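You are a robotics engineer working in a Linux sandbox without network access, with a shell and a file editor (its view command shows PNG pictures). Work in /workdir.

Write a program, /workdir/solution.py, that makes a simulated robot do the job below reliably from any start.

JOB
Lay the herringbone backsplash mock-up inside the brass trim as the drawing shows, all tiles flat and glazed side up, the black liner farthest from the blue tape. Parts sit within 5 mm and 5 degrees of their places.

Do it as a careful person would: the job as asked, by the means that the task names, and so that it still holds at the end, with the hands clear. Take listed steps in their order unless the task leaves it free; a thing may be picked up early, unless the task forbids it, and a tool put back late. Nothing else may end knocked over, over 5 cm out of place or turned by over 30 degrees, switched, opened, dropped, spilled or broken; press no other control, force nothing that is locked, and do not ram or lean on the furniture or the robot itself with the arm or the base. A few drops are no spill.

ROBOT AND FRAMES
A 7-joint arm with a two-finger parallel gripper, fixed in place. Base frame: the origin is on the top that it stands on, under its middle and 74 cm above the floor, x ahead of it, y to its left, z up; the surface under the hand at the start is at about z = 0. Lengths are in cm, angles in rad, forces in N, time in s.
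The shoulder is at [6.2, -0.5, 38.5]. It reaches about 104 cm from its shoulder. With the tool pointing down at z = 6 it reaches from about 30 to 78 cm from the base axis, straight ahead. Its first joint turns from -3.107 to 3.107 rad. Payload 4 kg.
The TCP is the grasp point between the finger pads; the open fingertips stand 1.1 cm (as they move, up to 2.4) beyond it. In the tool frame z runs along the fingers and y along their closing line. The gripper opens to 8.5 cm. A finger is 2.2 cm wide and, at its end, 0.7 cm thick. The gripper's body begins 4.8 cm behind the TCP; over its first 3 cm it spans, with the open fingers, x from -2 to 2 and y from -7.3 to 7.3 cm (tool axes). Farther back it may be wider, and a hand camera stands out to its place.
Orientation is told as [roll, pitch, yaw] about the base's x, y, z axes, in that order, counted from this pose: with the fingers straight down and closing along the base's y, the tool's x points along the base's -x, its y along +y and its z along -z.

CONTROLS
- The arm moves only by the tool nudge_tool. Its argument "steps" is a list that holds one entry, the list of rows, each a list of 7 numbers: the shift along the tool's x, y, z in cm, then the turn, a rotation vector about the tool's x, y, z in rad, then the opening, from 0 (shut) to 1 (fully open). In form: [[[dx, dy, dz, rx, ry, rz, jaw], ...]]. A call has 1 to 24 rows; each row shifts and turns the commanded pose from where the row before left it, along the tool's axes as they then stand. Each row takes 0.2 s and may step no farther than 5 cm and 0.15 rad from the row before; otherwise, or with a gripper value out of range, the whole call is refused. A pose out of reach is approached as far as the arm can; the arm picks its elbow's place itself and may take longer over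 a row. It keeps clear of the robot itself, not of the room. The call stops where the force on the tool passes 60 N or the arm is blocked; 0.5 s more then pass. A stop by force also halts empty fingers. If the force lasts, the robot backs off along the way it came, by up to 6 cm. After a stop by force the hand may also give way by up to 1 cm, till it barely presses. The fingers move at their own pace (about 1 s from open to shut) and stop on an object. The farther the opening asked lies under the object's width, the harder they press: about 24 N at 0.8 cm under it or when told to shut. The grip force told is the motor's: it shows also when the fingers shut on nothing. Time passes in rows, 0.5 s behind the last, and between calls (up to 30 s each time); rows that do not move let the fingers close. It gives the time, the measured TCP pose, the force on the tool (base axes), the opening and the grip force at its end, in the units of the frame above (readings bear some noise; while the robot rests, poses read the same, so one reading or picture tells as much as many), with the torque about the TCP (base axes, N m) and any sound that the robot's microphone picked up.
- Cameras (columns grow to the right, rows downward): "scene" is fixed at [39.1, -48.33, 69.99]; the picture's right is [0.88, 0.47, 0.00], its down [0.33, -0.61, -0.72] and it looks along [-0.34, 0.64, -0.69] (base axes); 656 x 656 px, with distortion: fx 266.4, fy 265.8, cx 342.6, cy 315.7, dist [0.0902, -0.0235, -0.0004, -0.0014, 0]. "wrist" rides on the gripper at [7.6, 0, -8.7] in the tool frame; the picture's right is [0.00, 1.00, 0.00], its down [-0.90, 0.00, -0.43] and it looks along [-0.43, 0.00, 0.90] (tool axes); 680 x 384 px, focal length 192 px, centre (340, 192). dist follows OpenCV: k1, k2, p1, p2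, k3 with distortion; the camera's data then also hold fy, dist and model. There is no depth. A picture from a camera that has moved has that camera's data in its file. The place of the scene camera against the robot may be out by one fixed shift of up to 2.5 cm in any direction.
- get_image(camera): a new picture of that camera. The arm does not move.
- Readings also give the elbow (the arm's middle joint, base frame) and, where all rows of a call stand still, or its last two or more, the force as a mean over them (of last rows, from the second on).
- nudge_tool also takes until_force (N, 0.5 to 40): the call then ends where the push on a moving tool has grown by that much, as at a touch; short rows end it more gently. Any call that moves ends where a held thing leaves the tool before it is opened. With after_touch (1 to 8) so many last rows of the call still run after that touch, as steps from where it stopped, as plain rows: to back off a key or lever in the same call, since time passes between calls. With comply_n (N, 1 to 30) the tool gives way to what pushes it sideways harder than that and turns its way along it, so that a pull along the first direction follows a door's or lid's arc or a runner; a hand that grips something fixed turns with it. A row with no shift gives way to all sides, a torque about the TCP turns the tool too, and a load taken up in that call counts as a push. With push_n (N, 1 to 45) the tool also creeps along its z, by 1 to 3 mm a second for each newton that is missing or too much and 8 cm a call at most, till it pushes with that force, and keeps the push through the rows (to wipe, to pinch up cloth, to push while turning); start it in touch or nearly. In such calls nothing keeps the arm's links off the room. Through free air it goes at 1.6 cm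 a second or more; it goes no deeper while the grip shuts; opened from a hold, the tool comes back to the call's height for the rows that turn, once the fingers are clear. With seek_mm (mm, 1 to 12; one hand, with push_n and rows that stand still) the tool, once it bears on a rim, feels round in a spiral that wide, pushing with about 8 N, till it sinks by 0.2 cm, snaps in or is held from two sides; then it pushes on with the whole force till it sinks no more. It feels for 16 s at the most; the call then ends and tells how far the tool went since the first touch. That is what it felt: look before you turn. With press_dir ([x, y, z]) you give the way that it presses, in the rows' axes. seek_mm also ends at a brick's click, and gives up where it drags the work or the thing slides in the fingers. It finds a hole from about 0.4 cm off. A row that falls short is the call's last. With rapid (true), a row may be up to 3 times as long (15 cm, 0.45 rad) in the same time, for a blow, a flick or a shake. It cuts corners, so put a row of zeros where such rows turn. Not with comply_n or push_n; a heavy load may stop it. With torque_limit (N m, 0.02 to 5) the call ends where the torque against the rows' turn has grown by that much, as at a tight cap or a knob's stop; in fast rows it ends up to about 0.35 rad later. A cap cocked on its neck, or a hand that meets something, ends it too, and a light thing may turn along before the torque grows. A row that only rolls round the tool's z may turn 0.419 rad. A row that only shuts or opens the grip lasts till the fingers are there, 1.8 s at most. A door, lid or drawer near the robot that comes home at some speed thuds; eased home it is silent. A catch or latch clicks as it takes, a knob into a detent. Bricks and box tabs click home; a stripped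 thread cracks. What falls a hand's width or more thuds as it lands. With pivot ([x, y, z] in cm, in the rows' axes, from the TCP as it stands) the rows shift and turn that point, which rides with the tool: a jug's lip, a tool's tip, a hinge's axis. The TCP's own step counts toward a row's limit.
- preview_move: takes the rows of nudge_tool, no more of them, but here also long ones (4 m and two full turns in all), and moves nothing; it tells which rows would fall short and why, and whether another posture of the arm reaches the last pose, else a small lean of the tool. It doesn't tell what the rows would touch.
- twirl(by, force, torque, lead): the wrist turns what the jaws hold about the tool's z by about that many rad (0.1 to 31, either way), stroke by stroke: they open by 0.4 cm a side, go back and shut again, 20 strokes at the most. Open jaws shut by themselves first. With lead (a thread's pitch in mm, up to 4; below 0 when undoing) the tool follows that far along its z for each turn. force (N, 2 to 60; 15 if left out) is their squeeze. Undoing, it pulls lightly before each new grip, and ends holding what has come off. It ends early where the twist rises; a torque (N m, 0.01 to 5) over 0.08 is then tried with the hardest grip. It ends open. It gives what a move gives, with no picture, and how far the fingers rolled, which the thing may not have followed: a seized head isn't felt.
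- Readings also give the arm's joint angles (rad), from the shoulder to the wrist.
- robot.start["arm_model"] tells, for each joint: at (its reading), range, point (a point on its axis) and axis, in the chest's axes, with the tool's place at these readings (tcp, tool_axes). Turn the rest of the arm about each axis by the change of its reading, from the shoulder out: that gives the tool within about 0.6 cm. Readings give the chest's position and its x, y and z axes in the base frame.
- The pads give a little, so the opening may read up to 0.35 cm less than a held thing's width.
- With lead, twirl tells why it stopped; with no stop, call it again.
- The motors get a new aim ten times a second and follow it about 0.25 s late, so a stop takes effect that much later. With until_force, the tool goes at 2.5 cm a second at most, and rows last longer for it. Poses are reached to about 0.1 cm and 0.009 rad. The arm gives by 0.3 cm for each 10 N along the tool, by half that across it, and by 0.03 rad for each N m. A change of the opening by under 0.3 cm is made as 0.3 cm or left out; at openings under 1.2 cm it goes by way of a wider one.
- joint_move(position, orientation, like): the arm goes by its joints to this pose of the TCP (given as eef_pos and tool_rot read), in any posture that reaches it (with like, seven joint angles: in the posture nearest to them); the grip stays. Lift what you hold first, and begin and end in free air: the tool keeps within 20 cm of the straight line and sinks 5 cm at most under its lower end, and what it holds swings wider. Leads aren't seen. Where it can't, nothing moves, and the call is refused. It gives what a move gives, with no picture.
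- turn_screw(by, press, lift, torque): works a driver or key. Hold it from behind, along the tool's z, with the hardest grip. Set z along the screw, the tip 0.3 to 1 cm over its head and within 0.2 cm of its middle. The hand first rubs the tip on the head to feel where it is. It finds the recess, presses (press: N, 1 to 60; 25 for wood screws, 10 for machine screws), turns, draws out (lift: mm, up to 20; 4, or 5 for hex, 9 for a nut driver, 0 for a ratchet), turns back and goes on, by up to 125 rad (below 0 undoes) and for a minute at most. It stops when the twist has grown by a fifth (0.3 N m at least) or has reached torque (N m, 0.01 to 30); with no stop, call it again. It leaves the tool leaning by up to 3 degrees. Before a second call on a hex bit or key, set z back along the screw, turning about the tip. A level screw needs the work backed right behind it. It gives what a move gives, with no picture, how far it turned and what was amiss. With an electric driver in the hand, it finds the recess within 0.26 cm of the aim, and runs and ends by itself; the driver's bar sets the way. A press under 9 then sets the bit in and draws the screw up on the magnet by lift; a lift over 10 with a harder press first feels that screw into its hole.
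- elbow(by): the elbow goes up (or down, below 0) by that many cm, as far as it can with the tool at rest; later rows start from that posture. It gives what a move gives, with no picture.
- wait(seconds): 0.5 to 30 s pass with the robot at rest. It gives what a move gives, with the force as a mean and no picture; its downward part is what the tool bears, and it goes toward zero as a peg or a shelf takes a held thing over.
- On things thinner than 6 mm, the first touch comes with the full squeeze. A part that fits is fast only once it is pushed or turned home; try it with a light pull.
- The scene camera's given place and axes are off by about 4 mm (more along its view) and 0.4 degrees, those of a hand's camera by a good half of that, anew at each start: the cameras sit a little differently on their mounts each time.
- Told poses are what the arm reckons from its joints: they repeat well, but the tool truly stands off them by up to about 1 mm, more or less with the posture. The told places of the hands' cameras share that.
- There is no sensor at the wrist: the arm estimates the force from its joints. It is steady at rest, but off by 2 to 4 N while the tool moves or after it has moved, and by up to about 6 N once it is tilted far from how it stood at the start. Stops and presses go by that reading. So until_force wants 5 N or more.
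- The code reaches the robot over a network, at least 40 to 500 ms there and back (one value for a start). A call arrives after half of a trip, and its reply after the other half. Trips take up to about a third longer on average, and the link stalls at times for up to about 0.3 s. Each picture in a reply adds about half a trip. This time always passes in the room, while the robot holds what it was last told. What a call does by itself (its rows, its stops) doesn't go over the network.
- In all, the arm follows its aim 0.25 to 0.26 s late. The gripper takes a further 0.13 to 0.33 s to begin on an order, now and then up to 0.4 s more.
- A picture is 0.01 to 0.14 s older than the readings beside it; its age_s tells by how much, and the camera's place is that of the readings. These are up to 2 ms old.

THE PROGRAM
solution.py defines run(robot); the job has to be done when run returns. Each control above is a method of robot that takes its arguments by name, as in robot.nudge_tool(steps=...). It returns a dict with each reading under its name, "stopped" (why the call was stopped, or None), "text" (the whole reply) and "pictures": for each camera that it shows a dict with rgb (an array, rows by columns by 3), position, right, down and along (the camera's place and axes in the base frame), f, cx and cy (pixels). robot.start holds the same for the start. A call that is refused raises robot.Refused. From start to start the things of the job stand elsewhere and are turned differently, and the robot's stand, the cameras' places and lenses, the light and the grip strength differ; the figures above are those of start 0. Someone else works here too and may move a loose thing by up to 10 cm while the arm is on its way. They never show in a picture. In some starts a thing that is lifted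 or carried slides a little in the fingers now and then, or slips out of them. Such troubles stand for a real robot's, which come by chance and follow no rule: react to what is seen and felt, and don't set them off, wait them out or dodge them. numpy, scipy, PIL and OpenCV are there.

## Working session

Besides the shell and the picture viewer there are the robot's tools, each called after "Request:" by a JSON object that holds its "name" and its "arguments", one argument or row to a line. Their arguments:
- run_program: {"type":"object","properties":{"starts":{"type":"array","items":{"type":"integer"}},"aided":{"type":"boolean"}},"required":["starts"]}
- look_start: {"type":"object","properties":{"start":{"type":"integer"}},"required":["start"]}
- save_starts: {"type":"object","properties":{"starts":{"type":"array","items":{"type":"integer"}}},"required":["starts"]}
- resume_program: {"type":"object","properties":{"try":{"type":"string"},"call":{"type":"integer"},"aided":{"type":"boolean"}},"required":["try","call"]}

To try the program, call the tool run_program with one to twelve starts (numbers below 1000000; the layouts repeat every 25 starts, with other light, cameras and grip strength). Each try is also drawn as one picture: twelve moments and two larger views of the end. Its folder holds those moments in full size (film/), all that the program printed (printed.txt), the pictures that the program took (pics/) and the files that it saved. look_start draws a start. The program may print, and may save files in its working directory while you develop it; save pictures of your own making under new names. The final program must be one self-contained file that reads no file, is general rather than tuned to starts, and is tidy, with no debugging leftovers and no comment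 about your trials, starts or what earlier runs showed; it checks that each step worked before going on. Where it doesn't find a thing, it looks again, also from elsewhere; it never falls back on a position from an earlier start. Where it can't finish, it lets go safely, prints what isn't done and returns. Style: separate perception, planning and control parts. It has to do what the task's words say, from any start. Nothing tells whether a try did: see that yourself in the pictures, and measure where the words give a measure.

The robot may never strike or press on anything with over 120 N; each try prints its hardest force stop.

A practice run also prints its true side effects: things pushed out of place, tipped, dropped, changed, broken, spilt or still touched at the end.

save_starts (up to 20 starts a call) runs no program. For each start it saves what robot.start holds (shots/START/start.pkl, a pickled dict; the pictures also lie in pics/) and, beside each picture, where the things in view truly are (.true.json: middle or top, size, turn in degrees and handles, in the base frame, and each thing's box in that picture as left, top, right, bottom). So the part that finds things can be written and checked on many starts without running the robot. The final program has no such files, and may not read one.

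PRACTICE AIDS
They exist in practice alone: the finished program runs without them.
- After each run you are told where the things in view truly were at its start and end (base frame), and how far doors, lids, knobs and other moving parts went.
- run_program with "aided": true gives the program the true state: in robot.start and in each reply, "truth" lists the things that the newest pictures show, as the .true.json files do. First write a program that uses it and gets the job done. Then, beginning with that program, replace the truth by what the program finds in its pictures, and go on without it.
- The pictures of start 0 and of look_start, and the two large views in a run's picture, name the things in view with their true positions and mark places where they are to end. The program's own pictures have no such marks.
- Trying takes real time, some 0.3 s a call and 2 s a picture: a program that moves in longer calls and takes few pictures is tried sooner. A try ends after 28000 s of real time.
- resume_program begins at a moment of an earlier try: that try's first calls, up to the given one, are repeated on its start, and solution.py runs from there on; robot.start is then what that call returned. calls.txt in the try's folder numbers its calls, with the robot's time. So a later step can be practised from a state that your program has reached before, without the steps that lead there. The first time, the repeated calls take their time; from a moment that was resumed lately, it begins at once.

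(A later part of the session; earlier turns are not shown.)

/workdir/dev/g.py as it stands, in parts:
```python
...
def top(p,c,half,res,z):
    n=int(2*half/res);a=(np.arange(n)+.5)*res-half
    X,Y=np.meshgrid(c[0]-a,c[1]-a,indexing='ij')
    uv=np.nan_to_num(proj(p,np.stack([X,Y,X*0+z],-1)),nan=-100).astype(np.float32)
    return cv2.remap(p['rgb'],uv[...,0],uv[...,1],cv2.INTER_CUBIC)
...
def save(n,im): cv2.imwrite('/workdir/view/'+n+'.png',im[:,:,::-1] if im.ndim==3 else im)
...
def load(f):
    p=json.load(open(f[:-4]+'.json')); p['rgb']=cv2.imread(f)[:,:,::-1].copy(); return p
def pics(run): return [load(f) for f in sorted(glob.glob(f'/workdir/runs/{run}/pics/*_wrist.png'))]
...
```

View /workdir/view/a.png

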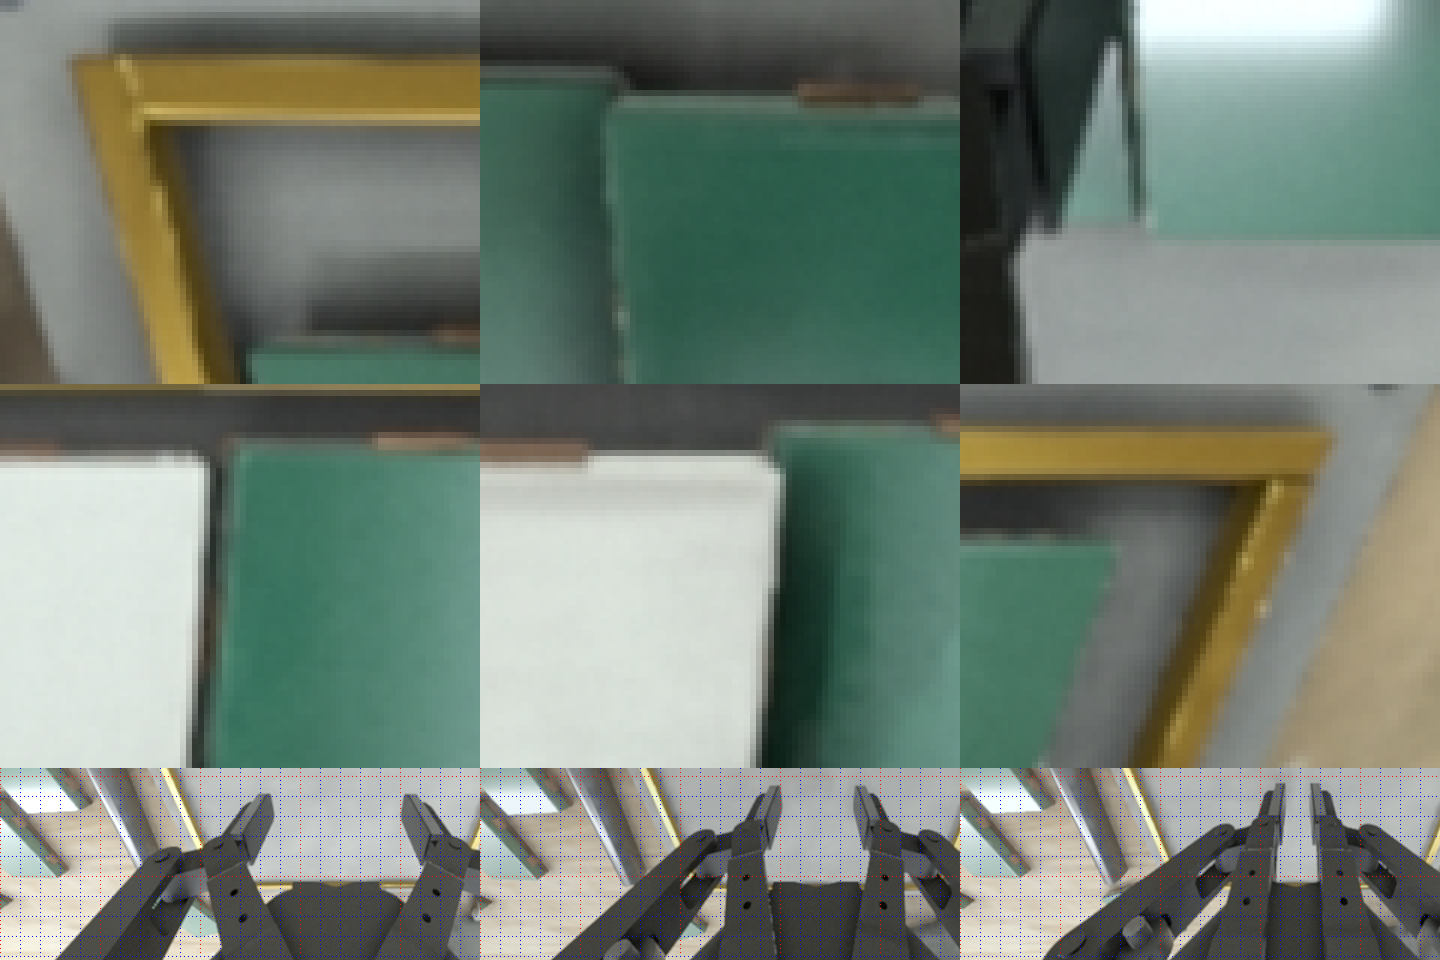

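```bash
cd /workdir/dev && cat > core.py <<'E'
import numpy as np, cv2
from scipy.optimize import least_squares
from scipy.spatial.transform import Rotation as Rot
CAM_AXES=Rot.from_matrix(np.array([[0,1,0],[-.902,0,-.4315],[-.4315,0,.902]]).T).as_matrix()
CAM_AT=np.array([7.6,0,-8.78])
def pose(x,y,z,yaw,pitch=0,roll=0):
    T=np.eye(4);T[:3,:3]=Rot.from_euler('xyz',[roll,pitch,yaw]).as_matrix();T[:3,3]=x,y,z;return T
def motion(v):
    T=np.eye(4);T[:3,:3]=Rot.from_rotvec(v[3:6]).as_matrix();T[:3,3]=v[:3];return T
def apply(T,P): return np.asarray(P)@T[:3,:3].T+T[:3,3]
def gmask(opening,margin=6):
    a=np.array([[(68,218),(66,240),(86,287),(72,306)],[(41,210),(40,238),(52,282),(50,306)],[(14,208),(14,240),(16,280),(14,306)]],float)
    b=np.array([[(78,217),(122,262),(172,270),(288,384)],[(52,209),(86,252),(116,252),(268,384)],[(26,207),(42,242),(78,247),(256,384)]],float)
    ab=np.concatenate([b[:,::-1],a],1); w=[1.7,5.1,8.5]
    h=np.array([[np.interp(opening,w,ab[::-1,i,j]) for j in (0,1)] for i in range(8)])
    poly=np.vstack([np.c_[337-h[:,0],h[:,1]],np.c_[337+h[::-1,0],h[::-1,1]]])
    m=np.zeros((384,680),np.uint8);cv2.fillPoly(m,[poly.round().astype(np.int32)],1)
    return cv2.dilate(m,cv2.getStructuringElement(cv2.MORPH_ELLIPSE,(2*margin+1,)*2))==0
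class View:
    def __init__(s,p,opening,mount=np.eye(4)):
        s.rgb=p['rgb'].astype(np.float32);s.f=p['f'];s.c=np.array([p['cx'],p['cy']])-.5
        s.told=np.eye(4);s.told[:3,:3]=Rot.from_matrix(np.array([p['right'],p['down'],p['along']]).T).as_matrix();s.told[:3,3]=p['position']
        s.T=s.told@mount;s.clear=gmask(opening)
    def project(s,P,T=None):
        T=s.T if T is None else T
        q=(np.asarray(P)-T[:3,3])@T[:3,:3]
        return q[...,:2]/np.maximum(q[...,2:],1e-3)*s.f+s.c
    def sample(s,uv):
        uv=uv.astype(np.float32);sh=uv.shape[:-1];uv=uv.reshape(-1,sh[-1],2)
        return cv2.remap(s.rgb,uv[...,0],uv[...,1],cv2.INTER_CUBIC,borderMode=cv2.BORDER_REPLICATE).reshape(*sh,3)
    def sees(s,uv,b=3):
        i=np.clip(uv,-1e4,1e4).round().astype(int);h,w=s.clear.shape
        ok=(i[...,0]>=b)&(i[...,0]<w-b)&(i[...,1]>=b)&(i[...,1]<h-b)
        return ok&s.clear[np.clip(i[...,1],0,h-1),np.clip(i[...,0],0,w-1)]
def find_edges(view,P,along,out,reach,chan=None,least=4):
    uv=view.project(P);t=view.project(P+.05*along)-uv;t/=np.linalg.norm(t,axis=1,keepdims=True)+1e-9
    n=np.c_[t[:,1],-t[:,0]];n*=np.sign(np.sum(n*(view.project(P+.05*out)-uv),1))[:,None]
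    s=np.arange(-reach-1,reach+1.01,.25);k=np.array([-1.5,-.5,.5,1.5])
    prof=view.sample(uv[:,None,None]+k[None,:,None,None]*t[:,None,None]+s[None,None,:,None]*n[:,None,None]).mean(1)
    d=(prof[:,:-6]-prof[:,6:])/1.5;s=s[3:-3]
    r=np.linalg.norm(d,axis=2) if chan is None else d@chan
    i=1+np.argmax((r*np.exp(-.5*(s/reach)**2))[:,1:-1],1);j=np.arange(len(P))
    for _ in range(2):
        i=np.clip(i+(r[j,i+1]>r[j,i])-1*(r[j,i-1]>r[j,i]),1,len(s)-2)
    a,b,c=r[j,i-1],r[j,i],r[j,i+1]
    off=s[i]+.25*np.clip(.5*(a-c)/np.minimum(a-2*b+c,-1e-6),-1,1)
    ok=view.sees(uv)&(b>least)&(b>=a)&(b>=c)
    return ok,uv+off[:,None]*n,n,b
def rect_sides(n_per_cm,hx,hy,inset):
    S=[]
    for ax,sg in ((0,1),(0,-1),(1,1),(1,-1)):
        h=(hy,hx)[ax];t=np.linspace(-h+inset,h-inset,max(5,int(2*h*n_per_cm)))
        o=np.eye(3)[ax]*sg;al=np.eye(3)[1-ax];S.append((ax,o,al,t))
    return S
E
cat > cal0.py <<'E'
from g import *; from core import *
V=[]
for r,names in (('004_start0',('b','c','d','e','f','t')),('007_start0',('v0','v1','v2','v3','v4','v5','j1.00','j0.60'))):
    for n,p,l in pickle.load(open(f'../runs/{r}/log.pkl','rb')):
        if n in names: V.append(View(p,l['opening']))
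Y=np.array([.5,.5,-1])
# x: board x,y,yaw,ztop, dims(outer hx,hy, width, board hx,hy, height), mount6
x=np.r_[32.5,19.7,0,1.85,11.55,13.45,.5,12.7,14.7,.6,np.zeros(6),np.zeros(3*len(V))]
def model(x,kind,ax,o,al,t):
    h={'o':x[4+ax],'i':x[4+ax]-x[6],'b':x[7+ax]}[kind]; z=-x[9] if kind=='b' else 0
    return o*h+t[:,None]*al+[0,0,z]
for reach in (6,3,2,2):
    B=pose(x[0],x[1],x[3],x[2]);obs=[]
    for k,v in enumerate(V):
        v.T=v.told@motion(x[10:16]);v.T[:3,3]+=x[16+3*k:19+3*k];c=apply(np.linalg.inv(B),v.T[:3,3])
        for ax,o,al,t in rect_sides(1.5,11,13,.5):
            for kind in 'oib':
                P=model(x,kind,ax,o,al,t);side=c@o-P[0]@o
                if (kind=='i')!=(side>0):continue
                ok,uv,n,b=find_edges(v,apply(B,P),B[:3,:3]@al,B[:3,:3]@o*(-1 if kind=='i' else 1),reach if kind!='b' else min(reach,4),Y if kind!='b' else -Y,8 if kind!='b' else 5)
                if ok.sum()>4: obs.append((k,kind,ax,o,al,t[ok],uv[ok],n[ok]))
    def res(x,split=False):
        B=pose(x[0],x[1],x[3],x[2]);M=motion(x[10:16]);R=[]
        for k,kind,ax,o,al,t,uv,n in obs:
            T=V[k].told@M;T[:3,3]+=x[16+3*k:19+3*k]
            R.append(np.sum(n*(uv-V[k].project(apply(B,model(x,kind,ax,o,al,t)),T)),1))
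        if split:return R
        return np.r_[np.concatenate(R),x[16:]/.03,x[10:13]/1,(x[3]-1.85)/.05]
    x=least_squares(res,x,loss='cauchy',f_scale=.3).x
    print(reach,np.round(x[:16],3),np.median(np.abs(np.concatenate(res(x,1)))))
print(np.round(x[16:].reshape(-1,3),2).T)
R=res(x,1)
for kind in 'oib': print(kind,np.round([np.median(r) for o,r in zip(obs,R) if o[1]==kind],1))
np.save('mount0.npy',x[:16])
E
python3 cal0.py
```

```text
6 [ 3.2134e+01  1.9932e+01  1.0000e-03  1.8500e+00  1.1840e+01  1.3595e+01
  1.6828e+01  1.3485e+01  1.5249e+01  6.3500e-01  9.9000e-02  1.9500e-01
 -5.0700e-01  2.0000e-03  4.0000e-03 -4.0000e-03] 0.13318116851985984
3 [ 3.211500e+01  1.994000e+01  1.000000e-03  1.850000e+00  1.185500e+01
  1.362200e+01  2.215728e+03  1.350300e+01  1.526300e+01  6.180000e-01
  1.030000e-01  1.950000e-01 -5.380000e-01  1.000000e-03  4.000000e-03
 -4.000000e-03] 0.1364607185801171
2 [ 3.2115000e+01  1.9940000e+01  1.0000000e-03  1.8500000e+00
  1.1857000e+01  1.3624000e+01  7.5350949e+04  1.3506000e+01
  1.5266000e+01  6.1900000e-01  1.0400000e-01  1.9700000e-01
 -5.3900000e-01  1.0000000e-03  4.0000000e-03 -4.0000000e-03] 0.1359791528606333
2 [ 3.2115000e+01  1.9940000e+01  1.0000000e-03  1.8500000e+00
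  1.1857000e+01  1.3624000e+01  1.2056154e+06  1.3506000e+01
  1.5266000e+01  6.1900000e-01  1.0400000e-01  1.9600000e-01
 -5.4000000e-01  1.0000000e-03  4.0000000e-03 -4.0000000e-03] 0.1344409826282806
[[-0.07  0.01  0.05  0.   -0.01  0.    0.06  0.06  0.02 -0.05 -0.   -0.04
   0.02 -0.    0.    0.08 -0.01]
 [ 0.01 -0.02 -0.06  0.03  0.04 -0.    0.   -0.   -0.    0.04  0.01  0.03
  -0.   -0.02  0.   -0.01 -0.22]
 [-0.    0.01  0.   -0.03 -0.03 -0.02  0.01  0.   -0.   -0.13 -0.02 -0.03
  -0.01  0.01  0.    0.01  0.22]]
o [-0.1 -0.1 -0.  -0.1 -0.1  0.  -0.1  0.2  0.1 -0.  -0.   0.   0.  -0.
  0.  -0.1 -0.  -0.  -0.1  0.  -0.1 -0.1  0.   0.   0.  -0.1  0.2 -0.
  0.1 -0.   0.1 -0.2 -0.  -0.1  0.1 -0.1  0.  -0.  -0.1  0.1  0.2 -0.1
  0.1 -0.1  0.1 -0.1  0.2 -0.1 -0.1  0.1  0.1  0.1  0.1 -0. ]
i []
b [ 0.1  0.1  0.   0.1  0.2 -0.   0.2 -0.1 -0.1 -0.  -0.  -0.   0.   0.1
  0.  -0.   0.1 -0.   0.1  0.2 -0.  -0.1  0.2 -0.1 -0.  -0.2  0.  -0.
  0.1  0.   0.1  0.  -0.  -0.1 -0.2  0.1 -0.   0.2 -0.2 -0.  -0.3  0.2
 -0.1 -0.1 -0.  -0.1  0.  -0.2 -0.  -0. ]
```

```bash
cd /workdir/dev && cat > cal1.py <<'E'
from g import *; from core import *
np.set_printoptions(suppress=True,linewidth=200,precision=3)
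x=np.load('mount0.npy');M=motion(x[10:16]);B=pose(x[0],x[1],1.85,x[2])
D={n:View(p,l['opening'],M) for n,p,l in pickle.load(open('../runs/007_start0/log.pkl','rb'))}
Y=np.array([.5,.5,-1])
def prof(v,P0,o,al,ts,rng,chan):
    s=np.arange(-rng,rng,.01);P=P0+s[None,:,None]*o+ts[:,None,None]*al
    p=v.sample(v.project(P)).mean(0);d=np.gradient(p,axis=0)*100
    r=d@chan if chan is not None else np.linalg.norm(d,axis=1)
    a=np.abs(r);i=[k for k in range(3,len(s)-3) if a[k]==a[max(0,k-6):k+7].max() and a[k]>.2*a.max()]
    return [(round(s[k],2),int(r[k])) for k in i]
ex,ey,ez=np.eye(3)
for n in ('hover00','hover10','in1','up0','up1'): print(n,D[n].T[:3,3],prof(D[n],apply(B,[11.5,0,0]),ex,ey,np.linspace(2,10,30),.7,Y))
for n in ('hover20','in2','up2'): print(n,D[n].T[:3,3],prof(D[n],apply(B,[0,13.3,0]),ey,ex,np.linspace(-7,0,30),.7,Y))
# tiles on the table
for n,c,a in (('above0',(35.5,46),3),('above1',(26.3,53.5),-2),('above2',(45.1,.2),25),('down0',(35.5,46),3),('down1',(26.3,53.5),-2),('down2',(45.1,.2),25)):
    T=pose(*c,1.2,np.radians(a));u,w=T[:3,0],T[:3,1];v=D[n]
    print(n,apply(np.linalg.inv(T),v.T[:3,3]),'\n  L',prof(v,apply(T,[0,2.5,0]),w,u,np.linspace(2,4.5,20),.4,None),'R',prof(v,apply(T,[0,-2.5,0]),-w,u,np.linspace(2,4.5,20),.4,None),
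      'far',prof(v,apply(T,[-5.1,0,0]),-u,w,np.linspace(-2,2,20),.5,None),'near',prof(v,apply(T,[5.1,0,0]),u,w,np.r_[np.linspace(-2,-1,10),np.linspace(1,2,10)],.7,None))
E
python3 cal1.py | sed 's/np.float64//g'
```

```text
hover00 [43.671 29.677 15.102] [((-0.22), 484), ((0.35), -453)]
hover10 [43.625 24.465 15.042] [((-0.27), 441), ((0.34), -407)]
in1 [43.735 24.495 13.922] [((-0.26), 510), ((0.36), -470)]
up0 [43.655 29.584 17.401] [((-0.24), 400), ((0.35), -414)]
up1 [43.644 24.404 17.412] [((-0.26), 416), ((0.34), -402)]
hover20 [28.353 34.784 15.082] [((-0.28), 421), ((0.35), -525)]
in2 [28.355 34.771 13.831] [((-0.26), 435), ((0.31), -472)]
up2 [28.363 34.654 17.452] [((-0.28), 406), ((0.36), -394)]
above0 [ 7.726 -0.145 15.072] 
  L [((-0.26), 270), ((0.29), 67)] R [((0.11), 296), ((0.27), 84)] far [((-0.37), 330), ((-0.24), 606), ((-0.13), 542)] near [((0.07), 230), ((0.21), 550), ((0.38), 272), ((0.54), 328)]
above1 [ 7.782 -0.174 15.102] 
  L [((-0.2), 233), ((0.29), 53)] R [((-0.32), 48), ((0.04), 193)] far [((-0.41), 104), ((-0.29), 138), ((-0.05), 242), ((0.08), 123)] near [((-0.07), 219), ((0.07), 229), ((0.21), 619), ((0.36), 267), ((0.52), 282), ((0.59), 274)]
above2 [ 7.695 -0.257 15.172] 
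  L [((-0.06), 1434)] R [((0.06), 1331)] far [((-0.07), 656)] near [((0.07), 969), ((0.15), 1050), ((0.22), 1067), ((0.52), 275), ((0.59), 298)]
down0 [ 7.689 -0.195 11.022] 
  L [((-0.21), 279), ((-0.07), 255), ((0.06), 80)] R [((-0.26), 63), ((0.07), 302)] far [((-0.41), 47), ((-0.3), 118), ((-0.19), 202), ((-0.08), 175), ((0.03), 84)] near [((0.09), 396), ((0.24), 802), ((0.64), 435)]
down1 [ 7.66  -0.127 11.042] 
  L [((-0.2), 383), ((-0.07), 294)] R [((-0.25), 81), ((-0.02), 286), ((0.07), 309)] far [((-0.22), 522), ((-0.13), 520)] near [((0.09), 402), ((0.21), 969), ((0.54), 292)]
down2 [ 7.697 -0.135 11.112] 
  L [((-0.07), 1613)] R [((0.05), 1558)] far [((-0.11), 642)] near [((0.04), 607), ((0.22), 1446), ((0.5), 321)]
```

```bash
cd /workdir
cd dev && python3 -c "
from g import *
P=pics('009_start114')[1:]; Q=pics('009_start122')[1:]
def grid(im,c,half,res):
    for v in range(-40,80,5):
        i=int((c[0]+half-v)/res);j=int((c[1]+half-v)/res)
        col=(255,0,0) if v==0 else (0,255,255)
        if 0<=i<len(im): im[i,::5]=col
        if 0<=j<len(im): im[::5,j]=col
    return im
r=[np.hstack([grid((255*(top(p,(5,5),25,.125,z)/255.)**.7).astype(np.uint8),(5,5),25,.125) for p in (P[3],Q[0],Q[4])]) for z in (10,0)]
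save('a',np.vstack(r))
print(P[3]['position'],Q[0]['position'],Q[4]['position'])
"
```

```text
[46.56, 0.08, 46.84] [26.27, 35.15, 46.83] [26.24, -35.26, 46.79]
```

View /workdir/view/a.png

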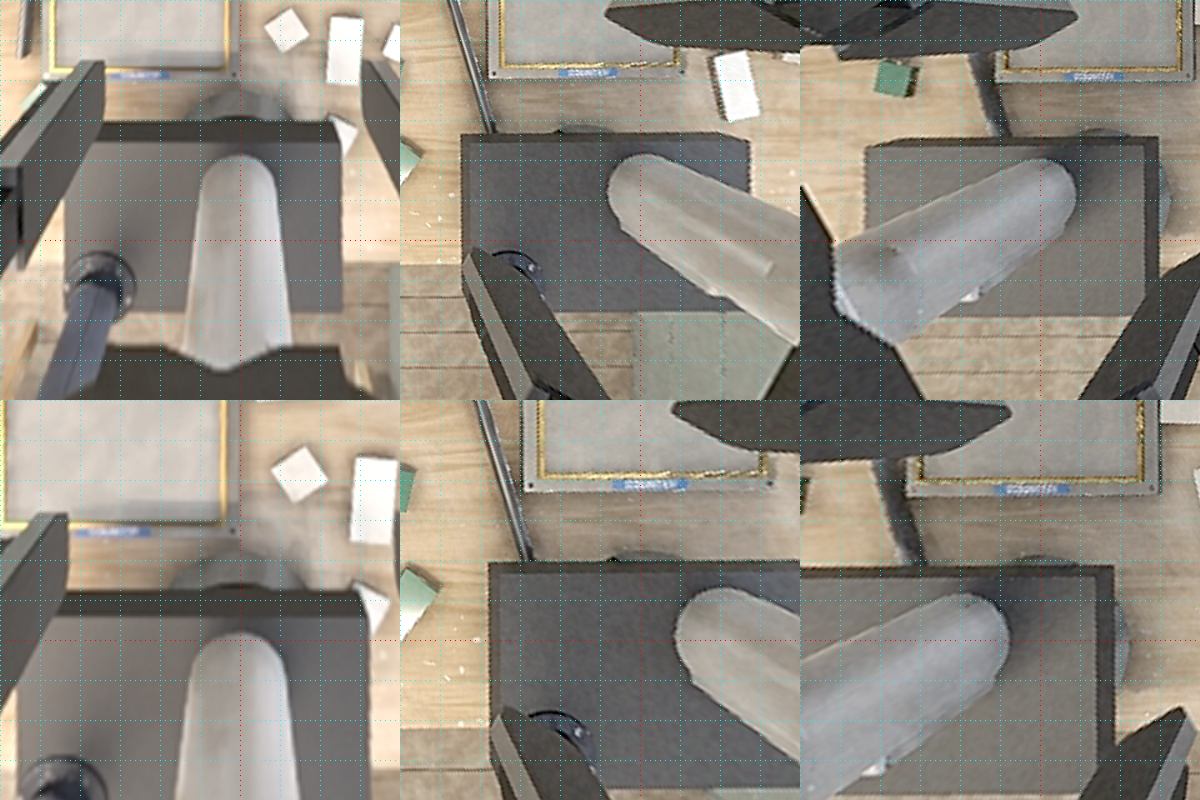

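```bash
cd /workdir && ls && ls dev runs view | head -150
```

```text
dev
pics
runs
shots
solution.py
start0
view
dev:
base.py
cal0.py
cal1.py
core.py
g.py
mont.py
mount0.npy
tr.py

runs:
002_start1
004_start0
006_start0
007_start0
008_start0
009_start101
009_start102
009_start103
009_start105
009_start106
009_start110
009_start113
009_start114
009_start117
009_start119
009_start122
009_start124

view:
a.png
b.png
lay.png
m0.png
m12.png
m18.png
m24.png
m6.png
```

```bash
cd /workdir && cat dev/g.py && cat dev/base.py && cat dev/core.py && cat dev/cal0.py && cat solution.py
```

```text
import numpy as np,cv2,pickle,json
def proj(p,P):
    P=np.asarray(P,float)-np.asarray(p['position'])
    x=P@np.asarray(p['right']);y=P@np.asarray(p['down']);z=P@np.asarray(p['along'])
    z=np.where(z>1e-3,z,np.nan)
    x=x/z;y=y/z
    if 'dist' in p:
        k1,k2,p1,p2,k3=p['dist'];r=x*x+y*y
        r=np.where(r<3.5,r,np.nan)
        s=1+k1*r+k2*r*r+k3*r**3
        x,y=x*s+2*p1*x*y+p2*(r+2*x*x),y*s+p1*(r+2*y*y)+2*p2*x*y
    return np.stack([p['cx']+p['f']*x,p['cy']+p.get('fy',p['f'])*y],-1)
def top(p,c,half,res,z):
    n=int(2*half/res);a=(np.arange(n)+.5)*res-half
    X,Y=np.meshgrid(c[0]-a,c[1]-a,indexing='ij')
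    uv=np.nan_to_num(proj(p,np.stack([X,Y,X*0+z],-1)),nan=-100).astype(np.float32)
    return cv2.remap(p['rgb'],uv[...,0],uv[...,1],cv2.INTER_CUBIC)
def start(s): return pickle.load(open(f'/workdir/shots/{s}/start.pkl','rb'))
def save(n,im): cv2.imwrite('/workdir/view/'+n+'.png',im[:,:,::-1] if im.ndim==3 else im)
import glob,os
def load(f):
    p=json.load(open(f[:-4]+'.json')); p['rgb']=cv2.imread(f)[:,:,::-1].copy(); return p
def pics(run): return [load(f) for f in sorted(glob.glob(f'/workdir/runs/{run}/pics/*_wrist.png'))]
def truth(s): return json.load(open(f'/workdir/shots/{s%25}/pics/000_scene.true.json'))['things']
import numpy as np, cv2, pickle
from scipy.spatial.transform import Rotation as Rot
pi=np.pi
R0=np.diag([-1.,1,-1]); AX=np.array([6.,0])
def rot(r): return Rot.from_euler('xyz',r).as_matrix()@R0
def wrap(a): return (a+pi)%(2*pi)-pi
def frame(yaw,pitch=0): return rot([0,pitch,yaw+pi])   # yaw: direction of the camera side
def like(p,R):
    w=np.array(p)-30.95*R[:,2]; az=np.arctan2(w[1],w[0]-6); r=np.hypot(w[0]-6,w[1]); h=w[2]-38.5; d=np.hypot(r,h)
    j4=np.arccos(np.clip((d*d-2758.5)/2645.1,-1,1)); j2=np.arctan2(r,h)-np.arccos(np.clip((1770.7+d*d-987.8)/(84.16*d),-1,1))
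    return [az,j2,0,j4,0,pi-j2-j4,wrap(np.arctan2(R[1,0],R[0,0])-az)]
class A:
    def __init__(s,robot): s.r=robot; s.last=robot.start; s.jaw=min(1,robot.start['opening']/8.5); s.log=[]
    @property
    def p(s): return np.array(s.last['eef_pos'])
    @property
    def R(s): return rot(s.last['tool_rot'])
    def rows(s,p,R,step=4.5,ang=.14,jaw=None):
        p0,Ra=s.p,s.R; w=Rot.from_matrix(Ra.T@R).as_rotvec(); d=np.array(p)-p0
        n=int(max(1,np.ceil(np.linalg.norm(d)/step),np.ceil(np.linalg.norm(w)/ang)))
        if jaw is not None: s.jaw=jaw
        return [[*map(float,(Ra@Rot.from_rotvec(w*i/n).as_matrix()).T@d/n),*map(float,w/n),s.jaw] for i in range(n)]
    def show(s,tag):
        L=s.last; print(tag,'->',L['t'],L['eef_pos'],L['tool_rot'],'F',L['force'],L['opening'],L['grip_force'],L['joint angles'],round(L['elbow'][2]),(L['stopped'] or '')[:50])
    def go(s,p,yaw,pitch=0,step=4.5,jaw=None,**k):
        rows=s.rows(p,frame(yaw,pitch),step,jaw=jaw)
        for i in range(0,len(rows),24):
            s.last=s.r.nudge_tool(steps=[rows[i:i+24]],**k)
            if s.last['stopped']: break
        s.show('go %s %.3f'%(np.round(p,2),wrap(yaw+pi)))
        return s.last
    def jm(s,p,yaw,pitch=0):
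        s.last=s.r.joint_move(position=list(map(float,p)),orientation=[0,pitch,float(wrap(yaw+pi))],like=list(map(float,like(p,frame(yaw,pitch))))); s.show('jm')
    def grip(s,j):
        s.jaw=j; s.last=L=s.r.nudge_tool(steps=[[[0,0,0,0,0,0,j]]]); s.show('grip %.2f'%j); return L
    def pic(s,name,cam='wrist'):
        L=s.r.get_image(camera=cam); s.log.append((name,L['pictures'][cam],dict((k,v) for k,v in s.last.items() if k!='pictures'))); return L
    def dump(s): pickle.dump(s.log,open('log.pkl','wb'))
import numpy as np, cv2
from scipy.optimize import least_squares
from scipy.spatial.transform import Rotation as Rot
CAM_AXES=Rot.from_matrix(np.array([[0,1,0],[-.902,0,-.4315],[-.4315,0,.902]]).T).as_matrix()
CAM_AT=np.array([7.6,0,-8.78])
def pose(x,y,z,yaw,pitch=0,roll=0):
    T=np.eye(4);T[:3,:3]=Rot.from_euler('xyz',[roll,pitch,yaw]).as_matrix();T[:3,3]=x,y,z;return T
def motion(v):
    T=np.eye(4);T[:3,:3]=Rot.from_rotvec(v[3:6]).as_matrix();T[:3,3]=v[:3];return T
def apply(T,P): return np.asarray(P)@T[:3,:3].T+T[:3,3]
def gmask(opening,margin=6):
    a=np.array([[(68,218),(66,240),(86,287),(72,306)],[(41,210),(40,238),(52,282),(50,306)],[(14,208),(14,240),(16,280),(14,306)]],float)
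    b=np.array([[(78,217),(122,262),(172,270),(288,384)],[(52,209),(86,252),(116,252),(268,384)],[(26,207),(42,242),(78,247),(256,384)]],float)
    ab=np.concatenate([b[:,::-1],a],1); w=[1.7,5.1,8.5]
    h=np.array([[np.interp(opening,w,ab[::-1,i,j]) for j in (0,1)] for i in range(8)])
    poly=np.vstack([np.c_[337-h[:,0],h[:,1]],np.c_[337+h[::-1,0],h[::-1,1]]])
    m=np.zeros((384,680),np.uint8);cv2.fillPoly(m,[poly.round().astype(np.int32)],1)
    return cv2.dilate(m,cv2.getStructuringElement(cv2.MORPH_ELLIPSE,(2*margin+1,)*2))==0
class View:
    def __init__(s,p,opening,mount=np.eye(4)):
        s.rgb=p['rgb'].astype(np.float32);s.f=p['f'];s.c=np.array([p['cx'],p['cy']])-.5
        s.told=np.eye(4);s.told[:3,:3]=Rot.from_matrix(np.array([p['right'],p['down'],p['along']]).T).as_matrix();s.told[:3,3]=p['position']
        s.T=s.told@mount;s.clear=gmask(opening)
    def project(s,P,T=None):
        T=s.T if T is None else T
        q=(np.asarray(P)-T[:3,3])@T[:3,:3]
        return q[...,:2]/np.maximum(q[...,2:],1e-3)*s.f+s.c
    def sample(s,uv):
        uv=uv.astype(np.float32);sh=uv.shape[:-1];uv=uv.reshape(-1,sh[-1],2)
        return cv2.remap(s.rgb,uv[...,0],uv[...,1],cv2.INTER_CUBIC,borderMode=cv2.BORDER_REPLICATE).reshape(*sh,3)
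    def sees(s,uv,b=3):
        i=np.clip(uv,-1e4,1e4).round().astype(int);h,w=s.clear.shape
        ok=(i[...,0]>=b)&(i[...,0]<w-b)&(i[...,1]>=b)&(i[...,1]<h-b)
        return ok&s.clear[np.clip(i[...,1],0,h-1),np.clip(i[...,0],0,w-1)]
def find_edges(view,P,along,out,reach,chan=None,least=4):
    uv=view.project(P);t=view.project(P+.05*along)-uv;t/=np.linalg.norm(t,axis=1,keepdims=True)+1e-9
    n=np.c_[t[:,1],-t[:,0]];n*=np.sign(np.sum(n*(view.project(P+.05*out)-uv),1))[:,None]
    s=np.arange(-reach-1,reach+1.01,.25);k=np.array([-1.5,-.5,.5,1.5])
    prof=view.sample(uv[:,None,None]+k[None,:,None,None]*t[:,None,None]+s[None,None,:,None]*n[:,None,None]).mean(1)
    d=(prof[:,:-6]-prof[:,6:])/1.5;s=s[3:-3]
    r=np.linalg.norm(d,axis=2) if chan is None else d@chan
    i=1+np.argmax((r*np.exp(-.5*(s/reach)**2))[:,1:-1],1);j=np.arange(len(P))
    for _ in range(2):
        i=np.clip(i+(r[j,i+1]>r[j,i])-1*(r[j,i-1]>r[j,i]),1,len(s)-2)
    a,b,c=r[j,i-1],r[j,i],r[j,i+1]
    off=s[i]+.25*np.clip(.5*(a-c)/np.minimum(a-2*b+c,-1e-6),-1,1)
    ok=view.sees(uv)&(b>least)&(b>=a)&(b>=c)
    return ok,uv+off[:,None]*n,n,b
def rect_sides(n_per_cm,hx,hy,inset):
    S=[]
    for ax,sg in ((0,1),(0,-1),(1,1),(1,-1)):
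        h=(hy,hx)[ax];t=np.linspace(-h+inset,h-inset,max(5,int(2*h*n_per_cm)))
        o=np.eye(3)[ax]*sg;al=np.eye(3)[1-ax];S.append((ax,o,al,t))
    return S
from g import *; from core import *
V=[]
for r,names in (('004_start0',('b','c','d','e','f','t')),('007_start0',('v0','v1','v2','v3','v4','v5','j1.00','j0.60'))):
    for n,p,l in pickle.load(open(f'../runs/{r}/log.pkl','rb')):
        if n in names: V.append(View(p,l['opening']))
Y=np.array([.5,.5,-1])
# x: board x,y,yaw,ztop, dims(outer hx,hy, width, board hx,hy, height), mount6
x=np.r_[32.5,19.7,0,1.85,11.55,13.45,.5,12.7,14.7,.6,np.zeros(6),np.zeros(3*len(V))]
def model(x,kind,ax,o,al,t):
    h={'o':x[4+ax],'i':x[4+ax]-x[6],'b':x[7+ax]}[kind]; z=-x[9] if kind=='b' else 0
    return o*h+t[:,None]*al+[0,0,z]
for reach in (6,3,2,2):
    B=pose(x[0],x[1],x[3],x[2]);obs=[]
    for k,v in enumerate(V):
        v.T=v.told@motion(x[10:16]);v.T[:3,3]+=x[16+3*k:19+3*k];c=apply(np.linalg.inv(B),v.T[:3,3])
        for ax,o,al,t in rect_sides(1.5,11,13,.5):
            for kind in 'oib':
                P=model(x,kind,ax,o,al,t);side=c@o-P[0]@o
                if (kind=='i')!=(side>0):continue
                ok,uv,n,b=find_edges(v,apply(B,P),B[:3,:3]@al,B[:3,:3]@o*(-1 if kind=='i' else 1),reach if kind!='b' else min(reach,4),Y if kind!='b' else -Y,8 if kind!='b' else 5)
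                if ok.sum()>4: obs.append((k,kind,ax,o,al,t[ok],uv[ok],n[ok]))
    def res(x,split=False):
        B=pose(x[0],x[1],x[3],x[2]);M=motion(x[10:16]);R=[]
        for k,kind,ax,o,al,t,uv,n in obs:
            T=V[k].told@M;T[:3,3]+=x[16+3*k:19+3*k]
            R.append(np.sum(n*(uv-V[k].project(apply(B,model(x,kind,ax,o,al,t)),T)),1))
        if split:return R
        return np.r_[np.concatenate(R),x[16:]/.03,x[10:13]/1,(x[3]-1.85)/.05]
    x=least_squares(res,x,loss='cauchy',f_scale=.3).x
    print(reach,np.round(x[:16],3),np.median(np.abs(np.concatenate(res(x,1)))))
print(np.round(x[16:].reshape(-1,3),2).T)
R=res(x,1)
for kind in 'oib': print(kind,np.round([np.median(r) for o,r in zip(obs,R) if o[1]==kind],1))
np.save('mount0.npy',x[:16])
import numpy as np, cv2, pickle
from scipy.spatial.transform import Rotation as Rot
pi=np.pi
R0=np.diag([-1.,1,-1]); AX=np.array([6.,0])
def rot(r): return Rot.from_euler('xyz',r).as_matrix()@R0
def wrap(a): return (a+pi)%(2*pi)-pi
def frame(yaw,pitch=0): return rot([0,pitch,yaw+pi])   # yaw: direction of the camera side
def like(p,R):
    w=np.array(p)-30.95*R[:,2]; az=np.arctan2(w[1],w[0]-6); r=np.hypot(w[0]-6,w[1]); h=w[2]-38.5; d=np.hypot(r,h)
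    j4=np.arccos(np.clip((d*d-2758.5)/2645.1,-1,1)); j2=np.arctan2(r,h)-np.arccos(np.clip((1770.7+d*d-987.8)/(84.16*d),-1,1))
    return [az,j2,0,j4,0,pi-j2-j4,wrap(np.arctan2(R[1,0],R[0,0])-az)]
class A:
    def __init__(s,robot): s.r=robot; s.last=robot.start; s.jaw=min(1,robot.start['opening']/8.5); s.log=[]
    @property
    def p(s): return np.array(s.last['eef_pos'])
    @property
    def R(s): return rot(s.last['tool_rot'])
    def rows(s,p,R,step=4.5,ang=.14,jaw=None):
        p0,Ra=s.p,s.R; w=Rot.from_matrix(Ra.T@R).as_rotvec(); d=np.array(p)-p0
        n=int(max(1,np.ceil(np.linalg.norm(d)/step),np.ceil(np.linalg.norm(w)/ang)))
        if jaw is not None: s.jaw=jaw
        return [[*map(float,(Ra@Rot.from_rotvec(w*i/n).as_matrix()).T@d/n),*map(float,w/n),s.jaw] for i in range(n)]
    def show(s,tag):
        L=s.last; print(tag,'->',L['t'],L['eef_pos'],L['tool_rot'],'F',L['force'],L['opening'],L['grip_force'],L['joint angles'],round(L['elbow'][2]),(L['stopped'] or '')[:50])
    def go(s,p,yaw,pitch=0,step=4.5,jaw=None,**k):
        rows=s.rows(p,frame(yaw,pitch),step,jaw=jaw)
        for i in range(0,len(rows),24):
            s.last=s.r.nudge_tool(steps=[rows[i:i+24]],**k)
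            if s.last['stopped']: break
        s.show('go %s %.3f'%(np.round(p,2),wrap(yaw+pi)))
        return s.last
    def jm(s,p,yaw,pitch=0):
        s.last=s.r.joint_move(position=list(map(float,p)),orientation=[0,pitch,float(wrap(yaw+pi))],like=list(map(float,like(p,frame(yaw,pitch))))); s.show('jm')
    def grip(s,j):
        s.jaw=j; s.last=L=s.r.nudge_tool(steps=[[[0,0,0,0,0,0,j]]]); s.show('grip %.2f'%j); return L
    def pic(s,name,cam='wrist'):
        L=s.r.get_image(camera=cam); s.log.append((name,L['pictures'][cam],dict((k,v) for k,v in s.last.items() if k!='pictures'))); return L
    def dump(s): pickle.dump(s.log,open('log.pkl','wb'))
def run(robot):
    a=A(robot)
    a.go([*a.p[:2],39],pi)
    az0=np.arctan2(a.p[1],a.p[0]-6); sg=1 if az0>0 else -1
    for az,r,pt in ((1,33,0),(1,45,-.35),(0,45,-.35),(0,33,0),(-1,33,0),(-1,45,-.35)):
        az=az*sg*1.05
        a.jm([6+r*np.cos(az),r*np.sin(az),38],az,-pt); robot.get_image(camera='wrist')
```

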